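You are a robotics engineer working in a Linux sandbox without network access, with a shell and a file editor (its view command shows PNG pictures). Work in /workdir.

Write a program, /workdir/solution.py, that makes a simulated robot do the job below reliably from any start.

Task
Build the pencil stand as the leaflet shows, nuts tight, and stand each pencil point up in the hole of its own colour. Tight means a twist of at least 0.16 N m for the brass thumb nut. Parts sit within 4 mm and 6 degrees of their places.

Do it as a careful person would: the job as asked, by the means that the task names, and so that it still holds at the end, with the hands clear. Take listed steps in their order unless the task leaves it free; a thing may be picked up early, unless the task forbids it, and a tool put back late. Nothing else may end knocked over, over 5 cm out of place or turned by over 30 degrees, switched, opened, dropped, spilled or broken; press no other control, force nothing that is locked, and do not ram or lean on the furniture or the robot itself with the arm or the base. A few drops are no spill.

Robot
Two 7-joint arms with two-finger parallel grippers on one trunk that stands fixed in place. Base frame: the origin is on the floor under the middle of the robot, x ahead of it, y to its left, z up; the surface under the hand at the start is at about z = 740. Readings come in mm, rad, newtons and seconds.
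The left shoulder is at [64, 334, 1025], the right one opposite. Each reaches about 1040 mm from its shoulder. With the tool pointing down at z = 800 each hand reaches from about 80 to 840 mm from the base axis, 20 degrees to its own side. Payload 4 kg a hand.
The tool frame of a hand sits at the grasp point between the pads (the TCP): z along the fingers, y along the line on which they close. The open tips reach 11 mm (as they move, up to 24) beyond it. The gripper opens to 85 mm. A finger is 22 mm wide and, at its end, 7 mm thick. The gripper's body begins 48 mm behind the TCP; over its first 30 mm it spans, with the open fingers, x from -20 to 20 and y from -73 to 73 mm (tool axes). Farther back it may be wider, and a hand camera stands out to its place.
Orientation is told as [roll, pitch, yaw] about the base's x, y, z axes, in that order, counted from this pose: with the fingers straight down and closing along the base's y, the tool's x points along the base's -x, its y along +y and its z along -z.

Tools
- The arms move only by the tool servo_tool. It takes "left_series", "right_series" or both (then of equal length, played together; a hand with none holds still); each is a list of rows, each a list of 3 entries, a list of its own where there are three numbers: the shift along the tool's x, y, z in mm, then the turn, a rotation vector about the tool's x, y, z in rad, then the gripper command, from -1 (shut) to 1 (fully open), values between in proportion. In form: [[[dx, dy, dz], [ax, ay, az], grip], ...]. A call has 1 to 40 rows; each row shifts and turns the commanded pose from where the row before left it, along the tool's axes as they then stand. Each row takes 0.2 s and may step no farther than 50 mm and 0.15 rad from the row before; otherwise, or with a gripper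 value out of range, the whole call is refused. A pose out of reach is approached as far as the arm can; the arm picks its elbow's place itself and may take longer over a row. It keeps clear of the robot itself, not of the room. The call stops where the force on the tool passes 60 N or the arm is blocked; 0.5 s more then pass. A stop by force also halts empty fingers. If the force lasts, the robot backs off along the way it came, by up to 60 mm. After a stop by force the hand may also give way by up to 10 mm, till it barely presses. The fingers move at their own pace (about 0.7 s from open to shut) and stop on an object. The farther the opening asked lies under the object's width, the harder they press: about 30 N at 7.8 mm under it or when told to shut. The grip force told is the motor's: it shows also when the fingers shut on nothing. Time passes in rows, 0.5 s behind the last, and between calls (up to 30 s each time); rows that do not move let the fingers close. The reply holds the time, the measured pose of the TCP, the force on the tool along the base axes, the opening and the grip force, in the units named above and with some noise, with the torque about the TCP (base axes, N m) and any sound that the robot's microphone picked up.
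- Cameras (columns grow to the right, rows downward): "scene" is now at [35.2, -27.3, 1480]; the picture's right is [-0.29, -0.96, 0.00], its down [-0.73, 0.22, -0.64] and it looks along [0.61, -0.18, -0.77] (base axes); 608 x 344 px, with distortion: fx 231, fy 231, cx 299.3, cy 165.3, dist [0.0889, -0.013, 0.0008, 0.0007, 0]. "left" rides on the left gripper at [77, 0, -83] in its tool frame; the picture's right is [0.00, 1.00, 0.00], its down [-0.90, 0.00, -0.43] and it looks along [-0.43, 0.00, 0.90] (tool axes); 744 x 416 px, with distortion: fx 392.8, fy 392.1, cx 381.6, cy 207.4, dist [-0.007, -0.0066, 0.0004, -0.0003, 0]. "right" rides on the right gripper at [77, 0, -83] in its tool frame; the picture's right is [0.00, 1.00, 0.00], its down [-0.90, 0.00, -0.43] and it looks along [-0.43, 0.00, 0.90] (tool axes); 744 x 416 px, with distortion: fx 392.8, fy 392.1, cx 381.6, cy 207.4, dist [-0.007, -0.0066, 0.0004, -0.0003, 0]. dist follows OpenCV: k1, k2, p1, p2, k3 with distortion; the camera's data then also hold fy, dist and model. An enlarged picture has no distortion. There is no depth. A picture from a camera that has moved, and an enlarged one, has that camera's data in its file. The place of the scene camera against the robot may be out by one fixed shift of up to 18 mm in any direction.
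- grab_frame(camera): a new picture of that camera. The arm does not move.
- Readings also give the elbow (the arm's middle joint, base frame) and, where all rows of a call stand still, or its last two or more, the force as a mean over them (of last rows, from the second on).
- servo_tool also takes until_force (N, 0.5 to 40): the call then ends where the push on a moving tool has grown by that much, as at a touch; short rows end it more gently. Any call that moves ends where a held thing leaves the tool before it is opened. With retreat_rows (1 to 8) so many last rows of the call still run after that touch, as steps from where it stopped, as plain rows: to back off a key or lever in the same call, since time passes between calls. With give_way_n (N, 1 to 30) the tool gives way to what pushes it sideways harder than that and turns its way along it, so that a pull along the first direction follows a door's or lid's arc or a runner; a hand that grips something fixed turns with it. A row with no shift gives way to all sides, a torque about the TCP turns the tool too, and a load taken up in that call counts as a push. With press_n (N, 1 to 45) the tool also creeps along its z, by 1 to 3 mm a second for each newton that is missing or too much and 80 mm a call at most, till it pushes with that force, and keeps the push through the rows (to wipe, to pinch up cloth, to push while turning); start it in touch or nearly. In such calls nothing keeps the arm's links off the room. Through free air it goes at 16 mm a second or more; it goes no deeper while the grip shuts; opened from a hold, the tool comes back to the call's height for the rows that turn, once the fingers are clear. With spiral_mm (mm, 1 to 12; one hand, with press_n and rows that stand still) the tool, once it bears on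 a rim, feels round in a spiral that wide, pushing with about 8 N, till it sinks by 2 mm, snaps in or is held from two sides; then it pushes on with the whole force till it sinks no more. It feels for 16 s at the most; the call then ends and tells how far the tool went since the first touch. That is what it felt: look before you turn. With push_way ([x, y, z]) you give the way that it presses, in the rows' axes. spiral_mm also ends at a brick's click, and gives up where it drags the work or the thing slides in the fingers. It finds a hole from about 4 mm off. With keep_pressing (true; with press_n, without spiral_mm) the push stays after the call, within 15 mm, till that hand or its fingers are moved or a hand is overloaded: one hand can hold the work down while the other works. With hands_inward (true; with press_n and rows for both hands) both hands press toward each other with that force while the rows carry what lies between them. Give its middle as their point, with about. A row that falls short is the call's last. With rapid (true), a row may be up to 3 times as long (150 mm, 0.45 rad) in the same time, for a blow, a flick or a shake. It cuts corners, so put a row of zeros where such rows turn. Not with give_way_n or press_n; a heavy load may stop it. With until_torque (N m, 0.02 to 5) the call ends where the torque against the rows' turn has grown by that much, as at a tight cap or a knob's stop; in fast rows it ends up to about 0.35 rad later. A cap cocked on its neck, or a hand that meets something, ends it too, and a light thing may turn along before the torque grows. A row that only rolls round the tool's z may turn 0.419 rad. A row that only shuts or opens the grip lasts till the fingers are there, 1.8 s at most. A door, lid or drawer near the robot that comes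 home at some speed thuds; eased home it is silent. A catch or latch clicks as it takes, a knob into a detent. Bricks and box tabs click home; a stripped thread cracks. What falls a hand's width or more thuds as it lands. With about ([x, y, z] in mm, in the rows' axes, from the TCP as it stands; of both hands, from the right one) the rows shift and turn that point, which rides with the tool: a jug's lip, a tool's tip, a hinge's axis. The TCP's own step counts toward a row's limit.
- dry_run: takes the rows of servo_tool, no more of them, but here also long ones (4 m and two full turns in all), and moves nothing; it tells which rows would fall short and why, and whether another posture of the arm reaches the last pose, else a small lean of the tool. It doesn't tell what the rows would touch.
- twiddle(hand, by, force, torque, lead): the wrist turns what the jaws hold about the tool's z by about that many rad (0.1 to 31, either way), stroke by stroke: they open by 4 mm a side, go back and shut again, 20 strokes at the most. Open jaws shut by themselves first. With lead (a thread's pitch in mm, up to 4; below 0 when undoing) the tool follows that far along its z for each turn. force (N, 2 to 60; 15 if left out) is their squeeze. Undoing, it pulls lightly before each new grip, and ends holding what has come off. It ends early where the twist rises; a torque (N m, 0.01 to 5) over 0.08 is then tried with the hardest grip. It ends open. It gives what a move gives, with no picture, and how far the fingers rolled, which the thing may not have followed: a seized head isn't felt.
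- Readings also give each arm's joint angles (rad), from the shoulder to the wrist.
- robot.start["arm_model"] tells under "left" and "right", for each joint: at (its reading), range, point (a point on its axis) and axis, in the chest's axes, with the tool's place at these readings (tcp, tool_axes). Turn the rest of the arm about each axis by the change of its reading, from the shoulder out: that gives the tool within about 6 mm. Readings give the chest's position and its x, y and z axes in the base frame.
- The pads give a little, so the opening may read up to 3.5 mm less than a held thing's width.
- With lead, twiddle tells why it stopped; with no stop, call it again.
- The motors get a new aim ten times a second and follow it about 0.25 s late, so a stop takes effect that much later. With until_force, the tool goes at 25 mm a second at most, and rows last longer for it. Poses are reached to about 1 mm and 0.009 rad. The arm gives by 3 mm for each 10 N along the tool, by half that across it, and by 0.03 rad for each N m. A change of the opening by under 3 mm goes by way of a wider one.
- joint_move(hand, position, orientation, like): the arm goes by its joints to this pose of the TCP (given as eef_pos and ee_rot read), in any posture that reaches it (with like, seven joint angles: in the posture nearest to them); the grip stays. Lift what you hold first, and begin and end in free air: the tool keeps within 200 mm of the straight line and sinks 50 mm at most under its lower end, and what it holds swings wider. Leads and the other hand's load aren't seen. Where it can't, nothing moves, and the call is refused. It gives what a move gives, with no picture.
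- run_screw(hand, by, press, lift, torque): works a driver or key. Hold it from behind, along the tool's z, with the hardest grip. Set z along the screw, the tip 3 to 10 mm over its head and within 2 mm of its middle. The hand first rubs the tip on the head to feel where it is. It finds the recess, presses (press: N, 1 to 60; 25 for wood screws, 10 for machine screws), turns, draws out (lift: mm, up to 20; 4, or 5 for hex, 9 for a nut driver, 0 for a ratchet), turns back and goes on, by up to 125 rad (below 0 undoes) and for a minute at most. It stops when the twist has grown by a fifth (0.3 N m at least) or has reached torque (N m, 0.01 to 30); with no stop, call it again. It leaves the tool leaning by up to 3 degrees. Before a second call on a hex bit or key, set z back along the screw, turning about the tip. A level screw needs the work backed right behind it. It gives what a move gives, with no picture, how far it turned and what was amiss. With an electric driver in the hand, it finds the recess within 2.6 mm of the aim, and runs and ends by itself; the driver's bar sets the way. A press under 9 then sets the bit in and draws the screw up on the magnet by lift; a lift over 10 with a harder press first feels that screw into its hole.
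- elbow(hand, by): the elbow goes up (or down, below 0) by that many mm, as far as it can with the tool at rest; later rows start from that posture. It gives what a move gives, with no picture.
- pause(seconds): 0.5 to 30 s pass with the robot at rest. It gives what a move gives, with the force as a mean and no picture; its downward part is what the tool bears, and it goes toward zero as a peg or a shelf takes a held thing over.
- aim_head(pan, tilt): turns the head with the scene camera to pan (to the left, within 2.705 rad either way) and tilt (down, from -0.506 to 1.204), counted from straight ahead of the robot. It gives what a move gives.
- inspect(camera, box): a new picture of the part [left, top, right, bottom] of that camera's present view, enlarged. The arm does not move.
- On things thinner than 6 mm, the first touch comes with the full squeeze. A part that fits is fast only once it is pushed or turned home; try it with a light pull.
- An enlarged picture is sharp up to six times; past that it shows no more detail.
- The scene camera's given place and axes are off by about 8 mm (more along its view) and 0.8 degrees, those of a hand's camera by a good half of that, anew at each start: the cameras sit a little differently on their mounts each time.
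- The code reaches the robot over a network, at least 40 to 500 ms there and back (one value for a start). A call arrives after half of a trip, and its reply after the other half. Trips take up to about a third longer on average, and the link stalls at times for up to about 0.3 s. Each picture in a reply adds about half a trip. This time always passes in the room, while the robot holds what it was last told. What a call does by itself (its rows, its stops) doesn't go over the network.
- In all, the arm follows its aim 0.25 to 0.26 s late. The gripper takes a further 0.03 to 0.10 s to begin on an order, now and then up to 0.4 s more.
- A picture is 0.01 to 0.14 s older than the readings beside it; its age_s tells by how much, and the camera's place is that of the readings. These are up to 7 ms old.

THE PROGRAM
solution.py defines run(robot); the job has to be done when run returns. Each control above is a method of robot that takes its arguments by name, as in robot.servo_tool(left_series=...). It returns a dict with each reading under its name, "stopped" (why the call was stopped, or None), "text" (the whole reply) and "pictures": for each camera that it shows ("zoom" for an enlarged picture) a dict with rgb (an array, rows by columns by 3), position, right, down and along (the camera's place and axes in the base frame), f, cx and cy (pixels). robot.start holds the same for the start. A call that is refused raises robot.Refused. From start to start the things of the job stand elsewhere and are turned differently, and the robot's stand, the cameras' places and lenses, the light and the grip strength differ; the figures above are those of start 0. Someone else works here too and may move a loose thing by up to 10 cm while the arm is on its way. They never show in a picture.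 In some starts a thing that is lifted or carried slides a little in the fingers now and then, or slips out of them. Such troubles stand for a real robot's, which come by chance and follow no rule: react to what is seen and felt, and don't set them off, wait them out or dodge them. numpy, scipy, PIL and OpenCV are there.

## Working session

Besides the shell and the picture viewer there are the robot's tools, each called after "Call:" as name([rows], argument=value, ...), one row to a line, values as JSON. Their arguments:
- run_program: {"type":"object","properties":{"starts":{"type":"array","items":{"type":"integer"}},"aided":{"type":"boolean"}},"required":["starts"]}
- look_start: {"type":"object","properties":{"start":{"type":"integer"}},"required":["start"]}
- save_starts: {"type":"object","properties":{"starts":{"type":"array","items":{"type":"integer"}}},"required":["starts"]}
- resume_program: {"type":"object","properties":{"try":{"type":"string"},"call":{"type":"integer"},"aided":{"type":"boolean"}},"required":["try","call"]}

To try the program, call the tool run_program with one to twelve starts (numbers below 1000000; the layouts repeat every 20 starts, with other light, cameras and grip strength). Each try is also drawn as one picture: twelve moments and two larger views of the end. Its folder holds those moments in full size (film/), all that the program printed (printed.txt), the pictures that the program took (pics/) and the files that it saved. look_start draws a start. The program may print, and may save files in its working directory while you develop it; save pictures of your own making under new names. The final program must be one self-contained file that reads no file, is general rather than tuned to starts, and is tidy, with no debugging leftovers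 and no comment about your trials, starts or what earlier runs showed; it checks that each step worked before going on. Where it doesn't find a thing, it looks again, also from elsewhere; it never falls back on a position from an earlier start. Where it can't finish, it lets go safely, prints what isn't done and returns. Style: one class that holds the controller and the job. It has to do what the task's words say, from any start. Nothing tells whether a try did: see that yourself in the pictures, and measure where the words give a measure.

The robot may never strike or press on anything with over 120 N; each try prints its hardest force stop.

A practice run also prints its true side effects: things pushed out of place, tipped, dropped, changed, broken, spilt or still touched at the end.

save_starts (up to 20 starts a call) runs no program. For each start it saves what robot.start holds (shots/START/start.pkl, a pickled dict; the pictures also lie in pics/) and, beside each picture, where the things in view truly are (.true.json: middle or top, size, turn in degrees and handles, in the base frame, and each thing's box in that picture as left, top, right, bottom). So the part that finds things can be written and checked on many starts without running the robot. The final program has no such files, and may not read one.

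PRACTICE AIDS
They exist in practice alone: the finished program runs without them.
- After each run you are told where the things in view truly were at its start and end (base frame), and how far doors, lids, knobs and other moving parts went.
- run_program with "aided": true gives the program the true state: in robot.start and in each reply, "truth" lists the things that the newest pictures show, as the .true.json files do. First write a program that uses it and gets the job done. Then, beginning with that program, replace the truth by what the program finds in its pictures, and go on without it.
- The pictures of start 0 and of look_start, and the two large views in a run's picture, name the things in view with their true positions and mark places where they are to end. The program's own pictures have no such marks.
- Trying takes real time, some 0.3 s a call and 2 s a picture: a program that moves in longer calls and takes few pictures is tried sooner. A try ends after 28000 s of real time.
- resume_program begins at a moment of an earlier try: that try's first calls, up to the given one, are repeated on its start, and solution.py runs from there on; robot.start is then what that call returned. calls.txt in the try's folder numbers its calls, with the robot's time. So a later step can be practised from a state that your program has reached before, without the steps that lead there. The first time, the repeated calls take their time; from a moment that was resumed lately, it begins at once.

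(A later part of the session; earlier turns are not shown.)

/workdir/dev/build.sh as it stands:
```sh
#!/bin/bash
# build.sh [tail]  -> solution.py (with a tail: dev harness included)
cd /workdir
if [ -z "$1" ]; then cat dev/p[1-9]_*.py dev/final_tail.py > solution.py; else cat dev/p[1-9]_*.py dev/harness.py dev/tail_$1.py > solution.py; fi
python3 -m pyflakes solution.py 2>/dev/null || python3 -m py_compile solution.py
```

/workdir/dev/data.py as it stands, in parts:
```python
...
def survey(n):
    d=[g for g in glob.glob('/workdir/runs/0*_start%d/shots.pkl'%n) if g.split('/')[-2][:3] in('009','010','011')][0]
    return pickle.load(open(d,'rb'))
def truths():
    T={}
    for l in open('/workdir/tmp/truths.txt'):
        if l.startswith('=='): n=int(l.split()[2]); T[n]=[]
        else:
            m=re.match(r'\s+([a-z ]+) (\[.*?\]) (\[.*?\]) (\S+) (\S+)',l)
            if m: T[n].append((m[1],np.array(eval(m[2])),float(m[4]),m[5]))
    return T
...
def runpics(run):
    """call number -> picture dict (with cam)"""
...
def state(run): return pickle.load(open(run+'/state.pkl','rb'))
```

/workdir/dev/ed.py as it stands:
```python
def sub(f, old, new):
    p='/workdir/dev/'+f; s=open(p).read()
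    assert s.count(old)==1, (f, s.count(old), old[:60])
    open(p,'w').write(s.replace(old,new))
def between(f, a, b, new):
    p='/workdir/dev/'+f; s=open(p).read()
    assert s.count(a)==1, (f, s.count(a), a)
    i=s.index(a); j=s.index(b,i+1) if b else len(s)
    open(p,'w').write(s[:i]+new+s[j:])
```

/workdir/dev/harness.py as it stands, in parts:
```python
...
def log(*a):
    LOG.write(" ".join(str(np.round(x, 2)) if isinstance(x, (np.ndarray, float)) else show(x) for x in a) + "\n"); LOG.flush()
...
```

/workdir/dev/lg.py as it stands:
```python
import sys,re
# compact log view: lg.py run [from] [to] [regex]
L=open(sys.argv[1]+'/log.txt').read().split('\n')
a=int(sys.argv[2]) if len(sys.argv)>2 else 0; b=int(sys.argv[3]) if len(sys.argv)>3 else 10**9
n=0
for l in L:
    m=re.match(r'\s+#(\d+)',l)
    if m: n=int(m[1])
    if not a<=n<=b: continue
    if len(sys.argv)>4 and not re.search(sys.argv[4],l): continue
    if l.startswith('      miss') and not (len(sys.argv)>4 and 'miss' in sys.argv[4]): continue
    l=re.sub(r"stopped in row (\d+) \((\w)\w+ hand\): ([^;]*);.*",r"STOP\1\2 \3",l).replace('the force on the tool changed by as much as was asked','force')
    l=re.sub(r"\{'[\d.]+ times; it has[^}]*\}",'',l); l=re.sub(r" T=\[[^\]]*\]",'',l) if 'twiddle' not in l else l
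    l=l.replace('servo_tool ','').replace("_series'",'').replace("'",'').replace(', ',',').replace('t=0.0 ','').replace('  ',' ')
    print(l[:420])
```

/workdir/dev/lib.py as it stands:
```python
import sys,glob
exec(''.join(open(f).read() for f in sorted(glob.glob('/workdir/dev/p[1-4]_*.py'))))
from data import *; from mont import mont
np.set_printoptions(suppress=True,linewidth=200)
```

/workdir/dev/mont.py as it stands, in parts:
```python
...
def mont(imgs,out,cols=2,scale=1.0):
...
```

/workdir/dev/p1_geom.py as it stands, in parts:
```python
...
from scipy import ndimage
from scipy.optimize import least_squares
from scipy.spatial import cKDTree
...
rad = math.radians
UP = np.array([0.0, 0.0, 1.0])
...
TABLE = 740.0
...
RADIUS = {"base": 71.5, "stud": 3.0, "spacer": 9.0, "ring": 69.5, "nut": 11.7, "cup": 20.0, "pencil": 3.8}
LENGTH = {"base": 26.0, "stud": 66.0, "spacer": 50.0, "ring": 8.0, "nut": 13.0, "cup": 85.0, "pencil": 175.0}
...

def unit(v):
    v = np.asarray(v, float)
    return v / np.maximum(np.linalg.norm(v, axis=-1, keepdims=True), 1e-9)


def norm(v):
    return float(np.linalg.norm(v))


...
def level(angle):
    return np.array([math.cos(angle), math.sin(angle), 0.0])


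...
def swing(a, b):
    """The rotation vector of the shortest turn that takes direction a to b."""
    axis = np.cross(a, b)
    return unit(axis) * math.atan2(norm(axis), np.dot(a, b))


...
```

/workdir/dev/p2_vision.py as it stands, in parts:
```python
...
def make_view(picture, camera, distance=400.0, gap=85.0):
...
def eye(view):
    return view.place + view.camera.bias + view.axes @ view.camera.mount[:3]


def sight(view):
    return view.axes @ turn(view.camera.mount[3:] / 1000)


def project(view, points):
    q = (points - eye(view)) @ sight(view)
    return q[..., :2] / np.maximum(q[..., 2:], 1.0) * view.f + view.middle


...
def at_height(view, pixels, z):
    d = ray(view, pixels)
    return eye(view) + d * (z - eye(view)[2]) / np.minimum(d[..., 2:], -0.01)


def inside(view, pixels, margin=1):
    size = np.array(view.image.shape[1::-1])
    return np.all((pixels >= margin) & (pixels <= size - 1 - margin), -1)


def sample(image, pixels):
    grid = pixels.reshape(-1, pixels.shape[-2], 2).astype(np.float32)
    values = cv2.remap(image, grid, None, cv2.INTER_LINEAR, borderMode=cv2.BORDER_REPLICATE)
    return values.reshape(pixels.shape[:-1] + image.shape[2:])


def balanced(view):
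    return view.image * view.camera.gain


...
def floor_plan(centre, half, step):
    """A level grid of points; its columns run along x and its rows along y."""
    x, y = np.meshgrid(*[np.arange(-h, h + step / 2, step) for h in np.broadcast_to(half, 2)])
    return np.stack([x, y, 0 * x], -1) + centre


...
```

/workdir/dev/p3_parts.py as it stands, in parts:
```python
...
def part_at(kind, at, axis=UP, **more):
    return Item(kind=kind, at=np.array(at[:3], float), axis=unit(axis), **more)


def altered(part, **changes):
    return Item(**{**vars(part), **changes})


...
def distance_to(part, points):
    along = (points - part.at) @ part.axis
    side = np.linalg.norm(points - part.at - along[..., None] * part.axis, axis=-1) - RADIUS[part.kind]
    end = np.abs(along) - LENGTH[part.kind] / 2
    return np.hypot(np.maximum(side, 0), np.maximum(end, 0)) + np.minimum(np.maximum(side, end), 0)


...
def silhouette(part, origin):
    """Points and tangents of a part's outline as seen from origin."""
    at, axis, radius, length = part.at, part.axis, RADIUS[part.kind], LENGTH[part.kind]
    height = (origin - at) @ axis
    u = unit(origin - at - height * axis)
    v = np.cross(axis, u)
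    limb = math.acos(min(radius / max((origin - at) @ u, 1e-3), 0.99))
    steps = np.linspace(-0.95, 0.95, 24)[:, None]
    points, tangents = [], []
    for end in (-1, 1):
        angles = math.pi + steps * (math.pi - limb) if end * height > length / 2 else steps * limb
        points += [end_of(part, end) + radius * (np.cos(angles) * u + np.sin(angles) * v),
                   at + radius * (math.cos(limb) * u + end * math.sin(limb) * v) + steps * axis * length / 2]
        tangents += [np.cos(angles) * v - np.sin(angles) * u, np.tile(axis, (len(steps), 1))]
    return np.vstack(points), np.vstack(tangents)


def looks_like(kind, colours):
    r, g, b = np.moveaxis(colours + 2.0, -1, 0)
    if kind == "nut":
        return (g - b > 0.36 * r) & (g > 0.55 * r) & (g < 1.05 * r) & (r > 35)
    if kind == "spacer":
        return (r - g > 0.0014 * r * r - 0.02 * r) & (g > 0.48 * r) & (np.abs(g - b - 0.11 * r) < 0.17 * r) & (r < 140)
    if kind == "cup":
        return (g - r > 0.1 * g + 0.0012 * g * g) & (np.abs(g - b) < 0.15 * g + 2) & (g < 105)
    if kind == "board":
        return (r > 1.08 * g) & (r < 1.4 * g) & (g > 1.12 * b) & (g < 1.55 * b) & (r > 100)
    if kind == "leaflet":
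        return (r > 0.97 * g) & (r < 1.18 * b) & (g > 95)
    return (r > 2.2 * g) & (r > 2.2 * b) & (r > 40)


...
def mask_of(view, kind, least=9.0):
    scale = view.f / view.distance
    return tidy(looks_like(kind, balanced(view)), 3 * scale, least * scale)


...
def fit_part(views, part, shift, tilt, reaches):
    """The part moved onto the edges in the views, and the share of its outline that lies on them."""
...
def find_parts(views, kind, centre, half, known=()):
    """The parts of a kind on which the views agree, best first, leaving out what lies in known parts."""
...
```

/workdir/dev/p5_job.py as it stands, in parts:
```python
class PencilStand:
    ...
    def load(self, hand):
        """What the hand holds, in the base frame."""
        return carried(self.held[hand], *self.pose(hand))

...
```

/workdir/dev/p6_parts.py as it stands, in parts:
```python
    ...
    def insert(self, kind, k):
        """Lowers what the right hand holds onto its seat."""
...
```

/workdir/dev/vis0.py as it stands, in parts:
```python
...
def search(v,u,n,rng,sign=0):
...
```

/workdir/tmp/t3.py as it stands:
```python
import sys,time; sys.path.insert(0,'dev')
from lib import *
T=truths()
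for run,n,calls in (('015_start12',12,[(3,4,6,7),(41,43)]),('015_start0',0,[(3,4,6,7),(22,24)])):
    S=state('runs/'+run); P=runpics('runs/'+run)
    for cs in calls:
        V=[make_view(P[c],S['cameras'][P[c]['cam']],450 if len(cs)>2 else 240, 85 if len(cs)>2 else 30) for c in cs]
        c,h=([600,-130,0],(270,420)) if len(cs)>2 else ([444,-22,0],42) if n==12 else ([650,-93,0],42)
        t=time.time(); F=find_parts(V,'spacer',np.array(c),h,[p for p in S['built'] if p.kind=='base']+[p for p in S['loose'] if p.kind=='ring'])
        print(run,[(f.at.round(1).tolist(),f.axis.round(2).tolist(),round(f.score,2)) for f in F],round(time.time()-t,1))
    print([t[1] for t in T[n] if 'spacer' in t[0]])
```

```bash
cd /workdir; python3 dev/lg.py runs/016_start0 0 999 '^(STAND|LOAD|ABOVE|TOUCH|SPIRAL|TWID|> fit|!|EXAM|FOUND|SEEN|RING|\[<)|TEXT|left the' | cut -c1-300 | sed 's/ j=\[[^]]*\]//; s/{hand: right,by: 31,force: 15,torque: 0.22,lead: 1.0}//'; python3 - <<'E'
import re,numpy as np
for run in ('016_start0','016_start12'):
    L=open('/workdir/runs/%s/log.txt'%run).read().split('\n'); A=[]
    for a,b in zip(L,L[1:]):
        m=re.search(r"'right_series': (\d+)\}",a)
        if m and b.startswith('      miss') and 'left_series' not in a: A.append([int(m[1])]+[float(x) for x in re.findall(r'-?\d+\.\d*',b)])
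    A=np.array(A); 
    for s in (A[:,0]<=3,A[:,0]>6): print(s.sum(),A[s,1:].std(0).round(2),np.abs(A[s,1:]).max(0))
E
```

```text
[<ring [630. 168. 764.] [0. 0. 1.] 0>,<cup [795.3 98.7 783.2] [-0.017 -0.004 1.  ] 0.55>,<spacer [655.9 45. 774.3] [-0.007 0.007 1.  ] 0.85>,<spacer [649.7 -93.6 766.1] [-0.009 0.006 1.  ] 0.63>,<spacer [765.3 -33.1 767. ] [-0.01  0.003 1.  ] 0.61>,<nut [ 720.1 -127.9 748.1] [-0.045 0.011 0.999] 0.5
> fit [spacer,0] 
EXAMINED <spacer [649.8 -92.9 766.1] [-0. -0. 1.] 0> 0.94 741.06
SEEN <spacer [649.2 -93.4 765.6] [-0. -0. 1.] 0.63> 0.88 [-0.62 -0.49 -0. ]
STAND 0.73 [-0.13 0.33 -0.  0.01]
LOAD 0.46 <spacer [ 0.4 -0.3 27.7] [ 0.002 -0.004 -1.  ] 0.63> <spacer [ 2.  0. 26.5] [ 0.004 -0.002 -1.  ] 0.63>
ABOVE [-0.62 -0.52 71.6 ]
TOUCH True [ 0.92 -1.27 64.89]
   TEXT the right tool went since the first touch: [-3.7,-2.7,-0.5]
SPIRAL [-3.02 -3.62 -0.69]
STAND 0.71 [-2.29 -1.67 -0.  -1.99]
> fit [spacer,1] 
EXAMINED <spacer [765.8 -32.8 766.6] [-0. -0. 1.] 0> 0.94 741.62
SEEN <spacer [765.5 -33.1 765.6] [-0. 0. 1.] 0.61> 0.9 [-0.33 -0.34 -0. ]
STAND 0.93 [ 0.44 -0.11 -0.  0.04]
LOAD 0.26 <spacer [-3.5 -0.9 25.1] [ 0.175 0.002 -0.985] 0.61> <spacer [-3.2 0. 25.1] [ 0.177 0.002 -0.984] 0.61>
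ABOVE [-0.54 -0.04 70.91]
TOUCH True [-1.23 -1.14 65.71]
   TEXT the right tool went since the first touch: [2.3,0.2,-66.0] | STOP1r it sank and bears again,or is held from two sides
SPIRAL [ 0.94 -0.92 -0.39]
STAND 0.82 [-0.05 0.13 -0.  -0.04]
> fit [spacer,2] 
! examine the spacer does not show clearly
! fit the spacer does not show clearly
[<ring [630. 168. 764.] [0. 0. 1.] 0>,<cup [795.4 98.7 783.3] [-0.021 -0.002 1.  ] 0.56>,<spacer [656.1 44.9 774.3] [-0.011 0.011 1.  ] 0.87>,<nut [ 720.1 -127.8 748.5] [-0.038 0.014 0.999] 0.57>,<nut [ 493.7 -164.1 748.5] [ 0.046 -0.026 0.999] 0.45>,<nut [540.9 -14.9 756.1] [-0.049 0.023 0.999] 0.3
> fit [spacer,2] 
! examine the spacer does not show clearly
! fit the spacer does not show clearly
[<ring [630. 169. 764.] [0. 0. 1.] 0>,<cup [795.  98.8 782.9] [-0.024 0.008 1.  ] 0.57>,<spacer [654.8 45.1 774.2] [-0.022 0.008 1.  ] 0.7>,<nut [ 719.7 -127.5 747.9] [-0.01  0.028 1.  ] 0.54>,<nut [541. -15.6 754. ] [-0.123 0.204 0.971] 0.54>,<nut [ 492.3 -158.6 740.9] [ 0.027 -0.123 0.992] 0.28>]
> fit [spacer,2] 
EXAMINED <spacer [655.7 45.2 774.2] [-0. -0. 1.] 0> 0.94 749.18
SEEN <spacer [655.3 44.9 773.6] [-0. 0. 1.] 0.7> 0.95 [-0.37 -0.29 -0. ]
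STAND 0.68 [-0.41 -0.17 -0.  0.06]
LOAD 0.44 <spacer [-0.1 -0. 26.8] [ 0.002 0.003 -1.  ] 0.7> <spacer [ 1.5 0. 25.3] [-0.001 -0.  -1.  ] 0.7>
ABOVE [ 0.26 -0.02 70.6 ]
TOUCH False [ 0.37 -0.58 59.91]
TOUCH [ 0.51 -0.64 0. ]
STAND 0.63 [ 0.18 0.01 -0.  -0.01]
> fit [ring,0] 
RING [0.92,0.93] [629.19 168.36 768.36  1.31] 0.7
SEEN <ring [628.6 168.4 764.4] [-0. 0. 1.] 0> 0.54 [-0.56 0.05 -0. ]
 #111 t=286.8 {right: 11} right p=[614.3,-18.4,864.7] F=[2.0,-3.2,1.0] w=0.0 ff=17.7 {stopped: STOP8r the held thing left the tool
! insert the ring slipped out of the right hand
! fit the ring slipped out of the right hand
[<ring [624. 166. 764.] [0. 0. 1.] 0>,<cup [795.2 98.7 783.9] [-0.019 -0.004 1.  ] 0.53>,<nut [ 493.8 -164.4 748. ] [0.029 0.049 0.998] 0.69>,<nut [ 720.3 -128.1 748. ] [-0.055 0.047 0.997] 0.62>,<nut [540.7 -16.2 754.7] [0.034 0.184 0.982] 0.4>]
> fit [ring,0] 
RING [0.93,0.93] [623.06 166.01 768.72  1.38] 0.69
SEEN <ring [622.8 166. 764.7] [ 0. -0. 1.] 0> 0.54 [-0.24 0.02 -0. ]
LOAD 0.34 <ring [ 0.5 45.2 17.7] [-0.001 0.012 -1.  ] 0> <ring [ 2.6 44. 16.9] [-0.004 -0.002 -1.  ] 0>
ABOVE [-0.56 0.1 20.71]
TOUCH True [-0.66 -0.6 16.31]
   TEXT the right tool went since the first touch: [0.1,-2.3,-16.1] | STOP1r it sank and bears again,or is held from two sides
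SPIRAL [-0.34 -3.16 -0.44]
STAND 0.52 [-0.22 -0.21 -0.01 -1.2 ]
> fit [nut,0] 
EXAMINED <nut [ 493.9 -163.8 748.8] [0. 0. 1.] 0> 0.84 742.32
SEEN <nut [ 492.2 -164.7 747.1] [ 0. -0. 1.] 0.69> 0.8 [-1.72 -0.84 -0. ]
STAND 0.36 [-0.4  0.16 -0.  -0.04]
LOAD 0.28 <nut [-2. -0.3 20.9] [-0.003 0.012 -1.  ] 0.69> <nut [-0.4 0. 20.6] [ 0.003 0.  -1.  ] 0.69>
ABOVE [-1.52 -0.68 13.4 ]
TOUCH True [-1.74 -0.78 7.8 ]
   TEXT the right tool went since the first touch: [2.1,0.8,-2.5] | STOP1r it sank and bears again,or is held from two sides
SPIRAL [ 0.27 -0.19 5.4 ]
   TEXT fingers rolled: 15.882 | strokes: 6
TWIDDLE [1.94 0.14 3.01]
   TEXT fingers rolled: 15.708 | strokes: 6
TWIDDLE [3.2 0.04 0.31]
   TEXT fingers rolled: 6.336 | strokes: 5 | stopped: the twist at the wrist rose to the torque asked for
TWIDDLE [1.32 0.37 0.4 ]
STAND 0.3 [ 0.5 -0.33 -0.  0.45]
> fit [nut,1] 
EXAMINED <nut [ 720.1 -127.9 748.6] [ 0. -0. 1.] 0> 0.85 742.07
SEEN <nut [ 719.4 -127.5 747.1] [ 0. -0. 1.] 0.62> 0.07 [-0.69 0.39 0. ]
! pick the nut has moved
! fit the nut has moved
[<cup [795.4 98.6 783.4] [-0.022 -0.004 1.  ] 0.53>,<nut [ 750.5 -188.3 748.5] [-0.087 0.021 0.996] 0.64>,<nut [540.8 -16.5 753.7] [-0.129 0.296 0.947] 0.37>]
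> fit [nut,1] 
EXAMINED <nut [ 750.1 -188.6 748.8] [ 0. -0. 1.] 0> 0.79 742.29
SEEN <nut [ 749.7 -188.8 747.1] [ 0. -0. 1.] 0.64> 0.54 [-0.33 -0.27 -0. ]
STAND 0.42 [ 0.18 -0.54 -0.  -0.76]
LOAD 0.35 <nut [-3.2 -0.7 20.4] [-0.019 -0.004 -1.  ] 0.64> <nut [ 0.7 0. 17.6] [ 0.002 0.002 -1.  ] 0.64>
ABOVE [-0.77 -0.49 13.5 ]
TOUCH True [-1.87 0.91 7.9 ]
   TEXT the right tool went since the first touch: [-0.5,-4.4,-5.9]
SPIRAL [-1.96 -3.29 1.91]
   TEXT fingers rolled: 15.359 | strokes: 7
TWIDDLE [-4.02 -3.51 -0.51]
   TEXT fingers rolled: 12.671 | strokes: 8
TWIDDLE [-4.48 -4.54 -0.3 ]
   TEXT fingers rolled: 7.732 | strokes: 10 | stopped: the twist at the wrist rose to the torque asked for
TWIDDLE [-4.46 -4.2 -0.4 ]
STAND 0.23 [-1.09 0.24 0.  0.52]
FOUND STAND 0.91 0.64 [ 602.39 -211.66 824.59  4.22]
> fit [nut,2] 
EXAMINED <nut [540.6 -14.5 756.6] [-0. 0. 1.] 0> 0.76 750.08
SEEN <nut [539.3 -15.7 755.1] [-0. 0. 1.] 0.37> 0.85 [-1.36 -1.18 -0. ]
STAND 0.36 [-0.07 -0.56 -0.  -0.87]
LOAD 0.29 <nut [-3. -0.1 22.8] [-0.014 -0.001 -1.  ] 0.37> <nut [ 0.9 0. 18.8] [-0. -0. -1.] 0.37>
ABOVE [-0.92 0.48 13.1 ]
TOUCH True [0.08 1.48 8.2 ]
   TEXT the right tool went since the first touch: [-4.7,-1.0,-5.6]
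SPIRAL [-4.54 0.43 2.51]
   TEXT fingers rolled: 16.057 | strokes: 6
TWIDDLE [-2.48 1.51 0.8 ]
   TEXT fingers rolled: 15.533 | strokes: 6
TWIDDLE [-2.37 1.23 -1.81]
   TEXT fingers rolled: 5.341 | strokes: 4 | stopped: the twist at the wrist rose to the torque asked for
TWIDDLE [-1.97 1.05 -1.71]
STAND 0.43 [-0.25 2.03 0.  0.82]
> fit [cup,0] 
EXAMINED <cup [795.2 99.6 783.5] [-0. -0. 1.] 0> 0.81 740.98
SEEN <cup [795.7 99.6 783.1] [-0. -0. 1.] 0.53> 0.46 [0.52 0.  0. ]
STAND 0.33 [-1.48 0.41 -0.  0.76]
LOAD 0.59 <cup [-17.  -0.8 53.4] [ 0.401 0.038 -0.915] 0.53> <cup [-15.8  0.  51.8] [ 0.424 0.005 -0.906] 0.53>
ABOVE [-0.53 0.15 62.48]
TOUCH True [-1.83 -0.15 55.28]
TOUCH [-0.84 -0.88 0.52]
STAND 0.36 [ 0.03 0.  -0.  -0.1 ]
60 [0.81 0.94 1.38 1.87 2.26 2.16] [2.42 4.38 5.75 6.22 6.51 5.87]
50 [ 2.21 32.87  2.21  3.11  2.81 63.84] [ 10.08 234.64   6.51   8.6    5.97 455.33]
52 [0.38 0.54 0.64 1.74 1.68 1.73] [0.95 1.73 2.37 4.89 5.27 5.71]
40 [1.08 0.99 1.01 2.91 2.94 2.46] [3.05 3.05 2.43 9.35 5.93 5.2 ]
```

```bash
cd /workdir; grep -n -A5 "> fit \[spacer, 2\]" runs/016_start0/log.txt | grep inspect | head -3 | cut -c1-60; grep -B1 "^STAND" runs/016_start12/log.txt | grep -o "#[0-9]*" | tr '\n' ' '; echo; grep -B3 "< find_parts \[<nut" runs/016_start12/log.txt | grep inspect | grep -o "#[0-9]*" | tr '\n' ' '; python3 dev/lg.py runs/016_start0 66 76 '^<|inspect' | cut -c1-400
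```

```text
161-  #60 t=0.0 inspect {'camera': 'right', 'box': [232, 83,
189-  #71 t=0.0 inspect {'camera': 'right', 'box': [224, 78,
217-  #82 t=0.0 inspect {'camera': 'right', 'box': [225, 74,
#34 #41 #53 #60 #72 #79 #97 #109 #118 #138 #148 #160 #170 #184 #191 
#101 #130 #152  #67 inspect {camera: left,box: [0,0,744,416]} 
 #68 inspect {camera: right,box: [0,0,744,416]} 
< find_parts [<cup [795.4 98.7 783.3] [-0.021 -0.002 1.  ] 0.56>]
< find_parts [<spacer [656.1 44.9 774.3] [-0.011 0.011 1.  ] 0.87>,<spacer [626.7 87.3 827.7] [ 0.136 -0.036 0.99 ] 0.29>,<spacer [622.3 168.6 777.2] [0.047 0.123 0.991] 0.26>,<spacer [629.4 159.2 751.2] [-0.024 -0.042 0.999] 0.24>,<spacer [668.3 100.4 775.8] [0.018 0.048 0.999] 0.12>]
< find_parts [<nut [ 720.1 -127.8 748.5] [-0.038 0.014 0.999] 0.57>,<nut [ 493.7 -164.1 748.5] [ 0.046 -0.026 0.999] 0.45>,<nut [540.9 -14.9 756.1] [-0.049 0.023 0.999] 0.34>]
 #71 inspect {camera: right,box: [224,78,531,249]} 
 #73 inspect {camera: right,box: [233,79,533,247]} 
< find_parts [<spacer [649.6 56.2 777.2] [0.083 0.076 0.994] 0.14>]
 #75 inspect {camera: left,box: [0,0,744,416]} 
 #76 inspect {camera: right,box: [0,0,744,416]} 
```

```bash
cd /workdir; cat > tmp/t5.py <<'E'
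import sys,time; sys.path.insert(0,'dev')
from lib import *
out=[]
def ov(im,px,c=(0,255,0)):
    for q in px: cv2.circle(im,tuple(np.int32(np.round(q*8))),6,c,-1,cv2.LINE_AA,3)
S=state('runs/016_start0'); P=runpics('runs/016_start0')
for c in (71,73):
    v=make_view(P[c],S['cameras']['right'],240,26); im=P[c]['rgb']; m=mask_of(v,'spacer'); im[(m>0)&(np.indices(m.shape).sum(0)%6==0)]=(255,0,255); out.append(im)
S=state('runs/016_start12'); P=runpics('runs/016_start12')
for c,at in ((99,(688.2,-198.6,749.2)),(101,(688.2,-198.6,749.2)),(150,(482.9,-20.9,749)),(152,(482.9,-20.9,749))):
    v=make_view(P[c],S['cameras']['right'],240,26); im=P[c]['rgb']; part=part_at('nut',at); px=project(v,silhouette(part,eye(v))[0]); ov(im,px)
    x,y=np.int32(px.mean(0)); out.append(cv2.resize(im[max(y-104,0):y+104,x-186:x+186],(744,416),interpolation=cv2.INTER_CUBIC))
for c in (109,138): out.append(P[c]['rgb'])
mont(out,'tmp/m.png',2,.9)
E
python3 tmp/t5.py
```

```text
(no output)
```

View /workdir/tmp/m.png

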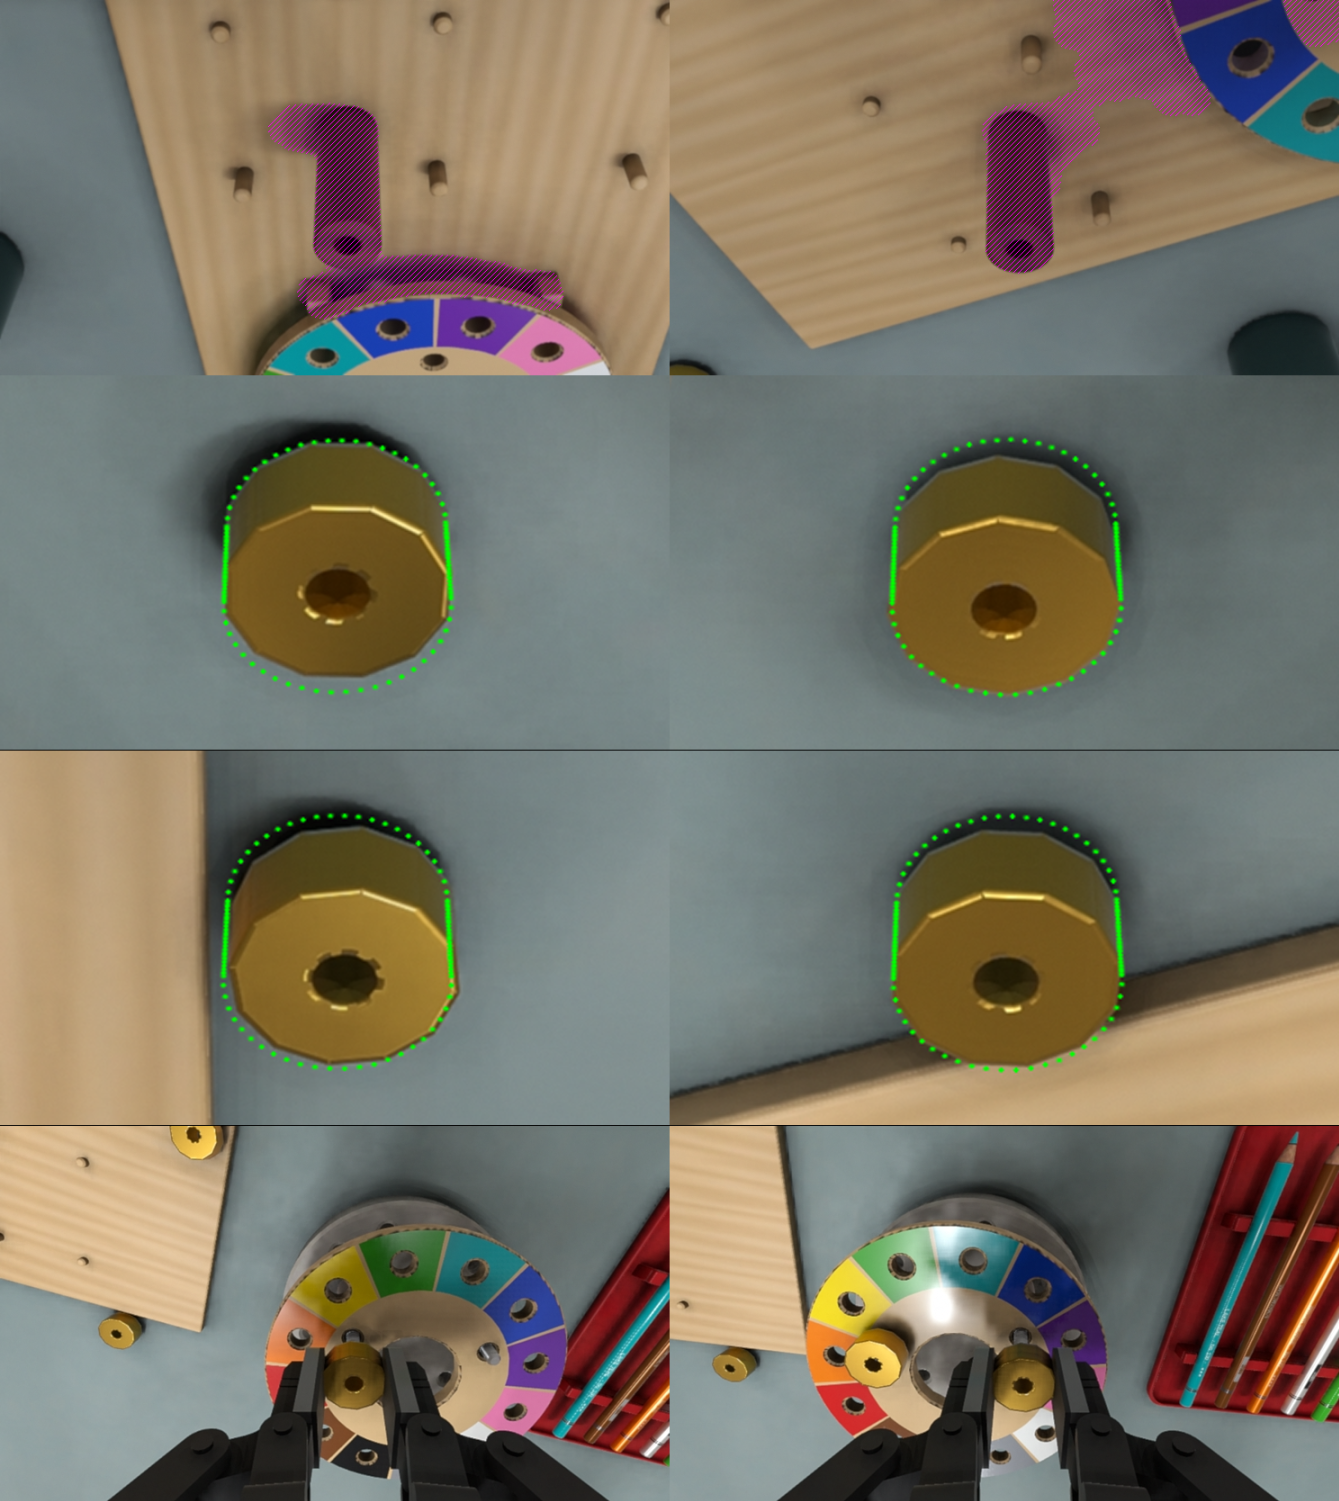

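```bash
cd /workdir; python3 - <<'E'
import sys; sys.path.insert(0,'/workdir/dev')
from ed import *
sub('p3_parts.py','(np.abs(g - b - 0.11 * r) < 0.17 * r) & (r < 140)','(b - g < 0.06 * r) & (g - b < 4 + 0.6 * (r - g)) & (r < 140)')
E
cat > tmp/t6.py <<'E'
import sys,time,re; sys.path.insert(0,'dev')
from lib import *
def closeups(run,kind):
    L=open('runs/%s/log.txt'%run).read(); S=state('runs/'+run); P=runpics('runs/'+run)
    for m in re.finditer(r"> examine \[<%s \[([^\]]*)\](.*?)(?=\n[<!])"%kind,L,re.S):
        cs=[int(x) for x in re.findall(r"#(\d+) t=\S+ inspect",m[2])]
        yield np.array(m[1].split(),float),[make_view(P[c],S['cameras']['right'],240,26) for c in cs],S
if __name__=='__main__':
  D=[d for run in ('016_start0','016_start12') for d in closeups(run,'nut')]
  for Ln,R in ((13,11.7),(12,11.7),(11,11.7),(10,11.7),(11,11.5),(11,11.9),(10.5,11.7),(11.5,11.7)):
    LENGTH['nut'],RADIUS['nut']=Ln,R; r=[]
    for at,V,S in D:
        p,s=fit_part(V,part_at('nut',at),5,1e-4,(3,1.5,1,.6)); q,_=fit_part(V,p,5,.2,(1,.6,.6))
        r.append((s,(p.at[2]+Ln/2-(S['base'][2]-26)+4)%8-4+8,math.degrees(math.acos(q.axis[2]))))
    r=np.array(r); print(Ln,R,r[:,0].round(2),r[:,1].round(1),r[:,2].round(1))
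  for run in ('016_start0','016_start12','015_start0','015_start12'):
    for at,V,S in closeups(run,'spacer'):
        print(at,[(f.at.round(1).tolist(),round(float(f.score),2)) for f in find_parts(V,'spacer',at,42,[])])
E
python3 tmp/t6.py; python3 tmp/t3.py
```

```text
13 11.7 [0.84 0.85 0.8  0.76 0.74 0.85 0.85] [6.7 6.5 6.7 6.5 6.7 6.9 6.4] [1.4 0.4 1.5 1.3 1.4 1.1 1.6]
12 11.7 [0.72 0.8  0.75 0.72 0.74 0.83 0.8 ] [6.8 6.4 6.7 6.6 6.3 6.4 6.9] [1.5 0.3 1.4 1.2 0.6 0.9 2.3]
11 11.7 [0.88 0.87 0.86 0.9  0.8  0.78 0.9 ] [7.1 6.7 7.1 6.9 5.9 5.9 6.5] [3.2 0.8 3.  1.  5.3 2.  2.6]
10 11.7 [0.89 0.89 0.85 0.89 0.78 0.73 0.94] [6.8 6.5 6.7 6.5 5.7 5.8 6.2] [1.2 0.8 0.9 0.1 1.9 0.7 1.6]
11 11.5 [0.89 0.93 0.89 0.94 0.86 0.81 0.94] [7.2 6.9 7.1 7.  6.1 6.2 6.6] [2.  2.1 0.8 1.4 2.5 1.9 1.1]
11 11.9 [0.66 0.71 0.67 0.68 0.72 0.8  0.81] [6.6 6.3 6.7 6.2 5.9 5.8 6.3] [7.4 4.1 7.  6.3 5.5 4.5 3.5]
10.5 11.7 [0.89 0.89 0.86 0.9  0.86 0.78 0.95] [7.  6.7 6.9 6.8 5.8 5.9 6.4] [2.5 2.  1.  1.  4.1 3.1 2.3]
11.5 11.7 [0.77 0.76 0.78 0.77 0.75 0.82 0.84] [7.  6.5 7.  6.7 6.1 6.  6.7] [2.4 0.5 3.9 1.5 1.1 1.9 2.4]
[649.7 -93.6 766.1] [([649.8, -92.9, 766.1], 0.93)]
[765.3 -33.1 767. ] [([765.8, -32.8, 766.6], 0.94)]
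[655.9  45.  774.3] [([655.9, 45.2, 774.2], 0.9)]
[656.1  44.9 774.3] [([655.9, 45.2, 774.4], 0.9)]
[654.8  45.1 774.2] [([655.7, 45.2, 774.3], 0.9)]
[521.7 -93.1 766.5] [([521.0, -91.8, 766.5], 0.79)]
[442.9 -32.5 766.4] [([441.7, -32.0, 765.7], 0.97)]
[443.7 115.1 766.8] [([442.3, 115.6, 765.6], 0.96)]
[650.1 -92.7 767. ] [([649.6, -93.3, 766.1], 0.94)]
[765.8 -32.2 766.7] [([765.6, -32.7, 766.1], 0.93)]
[656.4  45.1 773.7] [([655.8, 45.5, 774.1], 0.9)]
[522.3 -91.  765.8] [([521.5, -92.5, 766.6], 0.83)]
[444.1 -22.1 776.1] [([442.0, -32.0, 766.2], 0.93)]
015_start12 [([442.9, 115.6, 765.8], [-0.0, 0.01, 1.0], np.float64(0.7)), ([522.4, -91.1, 765.9], [-0.03, -0.0, 1.0], np.float64(0.36)), ([445.5, -30.4, 766.6], [0.02, -0.05, 1.0], np.float64(0.32))] 1.1
015_start12 [([442.0, -32.0, 766.2], [0.01, -0.01, 1.0], np.float64(0.93))] 0.3
[array([522., -93., 765.]), array([443., -33., 765.]), array([443., 115., 765.])]
015_start0 [([656.4, 45.1, 773.7], [-0.0, 0.0, 1.0], np.float64(0.77)), ([765.8, -32.2, 766.4], [-0.01, 0.01, 1.0], np.float64(0.64)), ([650.0, -92.9, 766.4], [-0.0, 0.02, 1.0], np.float64(0.56))] 1.5
015_start0 [([649.6, -93.3, 766.1], [-0.01, 0.0, 1.0], np.float64(0.94))] 0.3
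[array([656.,  45., 773.]), array([766., -34., 765.]), array([650., -94., 765.])]
```

```bash
cd /workdir; cat > tmp/t7.py <<'E'
import sys,time,re; sys.path.insert(0,'dev')
from lib import *
T=truths(); C=pickle.load(open('tmp/calib.pkl','rb'))
print(C[0])
E
python3 tmp/t7.py
```

```text
({'left': namespace(mount=array([-2.95305981, -4.28114522, -6.63114556, -4.27105262,  1.09308406,  4.18198834]), gain=array([0.9904023, 0.9882783, 0.9945763], dtype=float32)), 'right': namespace(mount=array([-3.04396973,  1.25947347, -2.71988955, -2.31241974, -3.41706821, -6.82745438]), gain=array([1.2123854, 1.1918566, 1.180483 ], dtype=float32))}, array([ 611.70340859, -210.06588066,  767.02932905,   -0.0024162 ]), array([629.21804908, 166.85927851, 767.11661845,   1.30770529]))
```

```bash
cd /workdir; cat >> dev/data.py <<'E'
def oldviews(n,tag,make_view,distance=300):
    C=pickle.load(open('/workdir/tmp/calib.pkl','rb'))[n][0]
    for c in C.values(): c.bias=np.zeros(3)
    return [make_view(s,C[s['cam']],distance) for s in survey(n) if s['tag']==tag]
E
cat > tmp/t7.py <<'E'
import sys,time,re; sys.path.insert(0,'dev')
from lib import *
T=truths()
order='teal brown orange white green purple black red blue grey yellow pink'.split()
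def true_pencils(n):
    P={t[0].split()[1]:part_at('pencil',t[1],level(rad(t[2]+180))) for t in T[n] if 'pencil' in t[0]}
    if 'brown' not in P and 'teal' in P and 'orange' in P: P['brown']=part_at('pencil',(P['teal'].at+P['orange'].at)/2,P['teal'].axis)
    if 'black' not in P and 'purple' in P and 'red' in P: P['black']=part_at('pencil',(P['purple'].at+P['red'].at)/2,-P['red'].axis)
    return P
if __name__=='__main__':
  cols={c:[] for c in order+['wood','tray']}; strips=[]
  for n in range(20):
    P=true_pencils(n); V=oldviews(n,'tray',make_view)
    if n==0: print([(eye(v).round(),sight(v)[:,2].round(2)) for v in V], {k:len(true_pencils(k)) for k in range(20)})
    for v in V:
        row=[]
        for c in order:
            if c not in P: continue
            p=P[c]; s=np.cross(UP,p.axis)
            g=p.at+np.arange(-60,60)[:,None,None]*p.axis+np.arange(-2.5,3,1)[None,:,None]*s
            px=project(v,g); ok=inside(v,px)&(sample(v.clear,px)>0)
            if ok.mean()>.7: cols[c].append(np.median(sample(balanced(v),px)[ok],0)); cols['tray'].append(np.median(sample(balanced(v),project(v,g+12*s))[ok],0))
            g=p.at+np.arange(73,77)[:,None,None]*p.axis+np.arange(-1,1.5,1)[None,:,None]*s; px=project(v,g)
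            if (inside(v,px)&(sample(v.clear,px)>0)).all() and c not in('brown','black'): cols['wood'].append(np.median(sample(balanced(v),px).reshape(-1,3),0))
            g=p.at+np.arange(-100,100,.33)[None,:,None]*p.axis+np.arange(-8,8,.33)[:,None,None]*s
            row.append(np.uint8(np.clip(sample(balanced(v),project(v,g)),0,255)))
        if n in(3,11) and v is V[1] or n==17 and v is V[0]: strips.append(np.vstack(row))
  for c,a in cols.items():
    a=np.array(a); print(c,len(a),np.percentile(a,5,0).round(),np.median(a,0).round(),np.percentile(a,95,0).round(), (a/a.sum(1,keepdims=True)).std(0).round(3))
  mont(strips,'tmp/m.png',3,.85)
E
python3 tmp/t7.py
```

```text
[(array([ 786., -469., 1047.]), array([-0.43,  0.  , -0.9 ])), (array([ 556., -467., 1034.]), array([ 0.33,  0.01, -0.94]))] {0: 12, 1: 12, 2: 12, 3: 12, 4: 12, 5: 12, 6: 12, 7: 12, 8: 12, 9: 12, 10: 12, 11: 12, 12: 12, 13: 12, 14: 12, 15: 12, 16: 12, 17: 12, 18: 12, 19: 12}
teal 40 [  7. 116. 121.] [ 17. 147. 156.] [ 42. 167. 175.] [0.032 0.015 0.016]
brown 40 [86. 44. 20.] [105.  58.  26.] [127.  81.  51.] [0.03  0.007 0.029]
orange 40 [159.  70.   7.] [177.  85.  16.] [206. 126.  78.] [0.064 0.009 0.059]
white 40 [132. 122. 117.] [156. 147. 145.] [180. 174. 174.] [0.006 0.002 0.005]
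green 40 [ 53. 132.  35.] [ 66. 148.  44.] [ 79. 165.  54.] [0.012 0.026 0.016]
purple 40 [ 88.  33. 126.] [ 99.  40. 141.] [111.  57. 155.] [0.003 0.015 0.014]
black 40 [25. 16. 18.] [30. 19. 22.] [44. 30. 33.] [0.023 0.013 0.011]
red 40 [136.  12.  13.] [151.  19.  20.] [174.  45.  48.] [0.066 0.033 0.034]
blue 40 [ 28.  56. 144.] [ 36.  63. 171.] [ 51.  70. 191.] [0.023 0.005 0.024]
grey 40 [103. 102. 109.] [116. 114. 121.] [126. 124. 132.] [0.002 0.001 0.002]
yellow 40 [139. 108.   6.] [157. 126.   9.] [179. 155.  39.] [0.03  0.008 0.036]
pink 40 [155.  76. 105.] [172.  89. 121.] [197. 121. 153.] [0.02  0.014 0.007]
wood 393 [44. 36. 18.] [133.  98.  83.] [178. 155. 151.] [0.134 0.088 0.119]
tray 480 [77. 16. 18.] [109.  30.  33.] [129.  49.  52.] [0.055 0.028 0.026]
```

View /workdir/tmp/m.png

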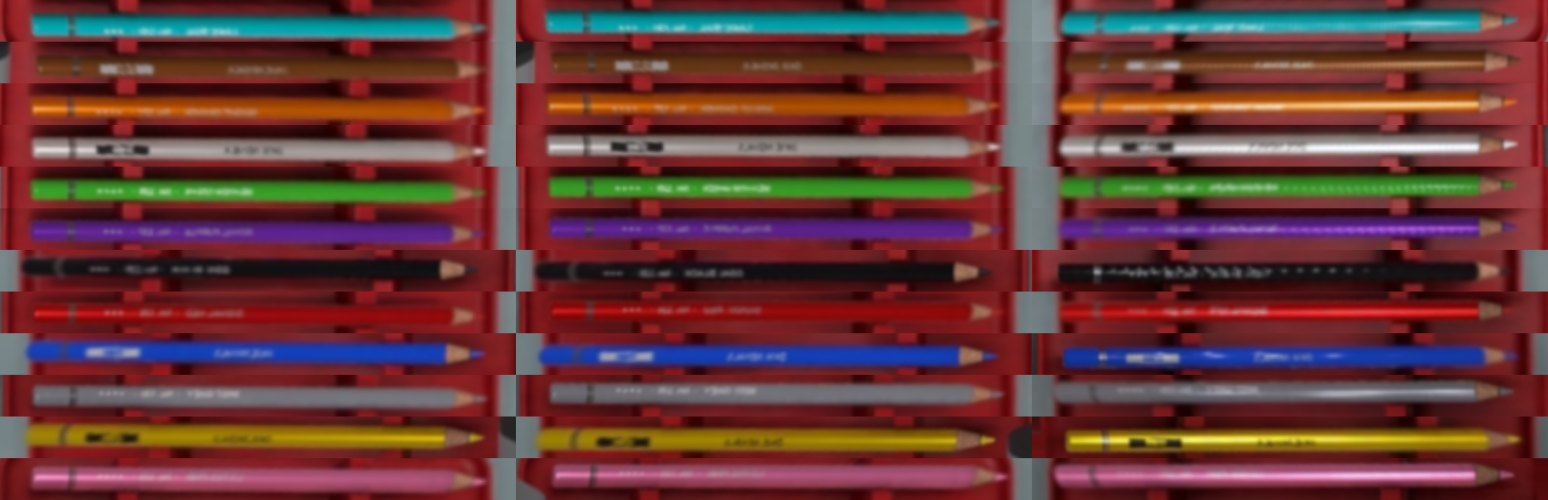

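```bash
cd /workdir; python3 - <<'E'
import sys; sys.path.insert(0,'/workdir/dev')
from ed import *
sub('p1_geom.py','from scipy.optimize import least_squares','from scipy.optimize import least_squares, linear_sum_assignment')
sub('p1_geom.py','''

def unit(v)''','''LACQUERS = {"red": (151, 19, 20), "orange": (177, 85, 16), "yellow": (157, 126, 9), "green": (66, 148, 44),
            "teal": (17, 147, 156), "blue": (36, 63, 171), "purple": (99, 40, 141), "pink": (172, 89, 121),
            "white": (156, 149, 147), "grey": (114, 113, 120), "black": (30, 22, 24), "brown": (105, 58, 26)}


def unit(v)''')
sub('p3_parts.py','''    points, tangents = [], []
    for end in (-1, 1):''','''    if part.kind == "pencil":
        shaft = at + np.linspace(-84, 70, 50)[:, None] * axis + radius * math.cos(limb) * u
        return np.vstack([shaft + side * radius * math.sin(limb) * v for side in (-1, 1)]), np.tile(axis, (100, 1))
    points, tangents = [], []
    for end in (-1, 1):''')
E
cat > dev/p3b_pencils.py <<'E'

# Pencils. The axis of a pencil runs toward its point.

def find_bars(view, centre, half):
    """Level bars about as wide and as long as a pencil, best first."""
    grid = floor_plan(centre, norm(np.broadcast_to(half, 2)), 1.5)
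    pixels = project(view, grid)
    shown = inside(view, pixels) * sample(view.clear, pixels) * np.all(np.abs(grid - centre)[..., :2] < half, -1)
    plan = np.dstack([sample(balanced(view), pixels), shown]).astype(np.float32)
    size, middle = plan.shape[1::-1], (len(plan) - 1) / 2
    peaks = []
    for angle in range(0, 180, 3):
        turned = cv2.blur(cv2.warpAffine(plan, cv2.getRotationMatrix2D((middle, middle), angle, 1), size), (21, 3))
        near, far = [np.sqrt(cv2.transform(cv2.pow(np.roll(turned, -k, 0) - turned, 2), np.float32([[1, 1, 1, 0]])))
                     for k in (5, 10)]
        ridge = np.maximum(np.minimum(near, np.roll(near, 5, 0)) - 0.4 * np.roll(far, 5, 0), 0) * (turned[..., 3] > 0.9)
        score = cv2.blur(ridge / (ridge + 12), (101, 1))
        for row, column in np.argwhere((score > 0.3) & (score == cv2.dilate(score, np.ones((9, 61))))):
            along = level(rad(angle))
            at = centre + 1.5 * ((column - middle) * along + (row - middle) * np.cross(UP, along))
            peaks.append(part_at("pencil", at, along, score=score[row, column]))
    bars = []
    for bar in sorted(peaks, key=lambda bar: -bar.score):
        if all(abs(bar.axis @ other.axis) < 0.9 or distance_to(other, bar.at) > 4 for other in bars):
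            bars.append(bar)
    return bars[:24]


def colours_along(views, pencil, places):
    """The colour of the pencil's axis at these places (mm from its middle), or NaN where no view shows it."""
    total = np.zeros((len(places), 4))
    for view in views:
        side = unit(np.cross(pencil.axis, eye(view) - pencil.at))
        pixels = project(view, pencil.at + places[:, None, None] * pencil.axis + np.outer([-1.5, 0, 1.5], side))
        shown = (inside(view, pixels) * sample(view.clear, pixels)).min(1)[:, None]
        total += shown * np.c_[np.median(sample(balanced(view), pixels), 1), shown]
    return total[:, :3] / np.where(total[:, 3:] > 0, total[:, 3:], np.nan)


def colour_gap(a, b):
    """How much two colours differ, counting tint more than brightness."""
    d = np.log(np.add(a, 25) / np.add(b, 25))
    return np.linalg.norm(d - 0.6 * d.mean(-1, keepdims=True), axis=-1)


def fit_ends(views, pencil, slide):
    """The pencil slid (by up to slide mm) and turned so that its paint ends and its bare wood lie as seen."""
    places = np.arange(-95.0 - slide, 96 + slide)
    colours = colours_along(views, pencil, places)
    shaft = colours[(np.abs(places) < 65) & ~np.isnan(colours[:, 0])]
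    if len(shaft) < 30:
        return altered(pencil, lacquer=np.zeros(3)), 0.0
    lacquer = np.median(shaft, 0)
    painted = np.nan_to_num(1 - np.clip(colour_gap(colours, lacquer) / 0.25, 0, 1), nan=0.5)
    wooden = np.nan_to_num(1 - np.clip(colour_gap(colours, WOOD) / 0.45, 0, 1), nan=0.3)
    s = np.arange(-95, 96)
    paint_edges = np.select([s < -88, s < -79, s < 66, s < 75, s < 82], [-1 / 7, 1 / 9, 0, 1 / 9, -1 / 7])
    cone = np.select([s < -88, s < 75, s < 82, s < 87], [-1 / 14, 0, 2 / 7, 0], -1 / 18)
    scores = np.array([np.correlate(painted, paint_edges[::way]) + np.correlate(wooden, cone[::way]) for way in (1, -1)])
    back, k = np.unravel_index(scores.argmax(), scores.shape)
    return altered(pencil, at=pencil.at + (k - slide) * pencil.axis, axis=(1 - 2 * back) * pencil.axis,
                   lacquer=lacquer), scores.max() / 3


def fit_pencil(views, pencil, reaches=(3, 1.5, 1)):
    for slide in (30, 6):
        pencil, share = fit_part(views, pencil, 4, 0.06, reaches)
        pencil, ends = fit_ends(views, pencil, slide)
    return altered(pencil, score=share * ends)


def find_pencils(views, centre, half):
    """The lying pencils that the views show within half (mm) of centre."""
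    pencils = []
    for view in views:
        for bar in find_bars(view, np.r_[centre[:2], TABLE + 12], half):
            guesses = [altered(bar, at=at_height(view, project(view, bar.at), TABLE + z)) for z in (4, 12, 20, 30)]
            if all(distance_to(other, guess.at) > 2 for other in pencils for guess in guesses):
                guess = max(guesses, key=lambda guess: fit_part(views, guess, 4, 0.06, (3, 1.5))[1])
                pencil = fit_pencil(views, guess)
                if pencil.score > 0.2 and all(distance_to(other, pencil.at) > 2 for other in pencils):
                    pencils.append(pencil)
    return pencils


def name_pencils(pencils, colours):
    """Gives each of the colours to the pencil that matches it best, if any does."""
    cost = np.array([[colour_gap(p.lacquer, LACQUERS[c]) - 0.3 * p.score for c in colours] for p in pencils])
    cost = np.minimum(cost.reshape(len(pencils), len(colours)), 0.25)
    return [altered(pencils[i], colour=colours[j]) for i, j in zip(*linear_sum_assignment(cost)) if cost[i, j] < 0.25]

E
python3 - <<'E'
import sys; sys.path.insert(0,'/workdir/dev')
from ed import *
sub('p1_geom.py','LACQUERS = {','WOOD = (150, 110, 88)\nLACQUERS = {')
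sub('lib.py',"p[1-4]_*.py","p[1-4]*_*.py")
sub('build.sh','then cat dev/p[1-9]_*.py dev/final_tail.py','then cat $(ls dev/p[1-9]*_*.py | LC_ALL=C sort) dev/final_tail.py')
sub('build.sh','else cat dev/p[1-9]_*.py','else cat $(ls dev/p[1-9]*_*.py | LC_ALL=C sort)')
E
cat > tmp/t8.py <<'E'
import sys,time,re; sys.path.insert(0,'dev'); sys.path.insert(0,'tmp')
from lib import *
from t7 import true_pencils
for n in map(int,sys.argv[1:]):
    P=true_pencils(n); V=oldviews(n,'tray',make_view); c=np.mean([p.at for p in P.values()],0)
    t=time.time(); F=find_pencils(V,c,(130,190)); N=name_pencils(F,list(LACQUERS)); t=time.time()-t
    E=np.array([[(p.at-P[p.colour].at)@P[p.colour].axis,(p.at-P[p.colour].at)@np.cross(UP,P[p.colour].axis),p.at[2]-760,math.degrees(norm(swing(p.axis,P[p.colour].axis)))] for p in N])
    print(n,len(F),len(N),round(t,1),'min',E.min(0).round(1),'max',E.max(0).round(1),'scores',np.sort([p.score for p in F]).round(2)[:4],max(round(float(colour_gap(p.lacquer,LACQUERS[p.colour])),2) for p in N),set(LACQUERS)-{p.colour for p in N} or '')
E
python3 tmp/t8.py 0 3 11 17
```

```text
0 16 10 4.8 min [-19.7  -8.5 -43.8   0.3] max [ 16.1 190.6   8.9 178.5] scores [0.22 0.22 0.23 0.23] 0.32 {'yellow', 'orange'}
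3 18 10 4.8 min [-18.9  -2.7 -13.7   1. ] max [  8.6   8.4   9.1 177.4] scores [0.2  0.2  0.23 0.25] 0.26 {'brown', 'red'}
11 17 11 5.7 min [-17.4  -4.2 -14.7   0.1] max [ 21.1 165.8  34.1 179.1] scores [0.21 0.22 0.22 0.26] 0.34 {'brown'}
17 18 12 5.3 min [-16.9  -8.2 -14.7   0.7] max [ 27.2   4.7  24.9 179.4] scores [0.21 0.22 0.25 0.25] 0.23 
```

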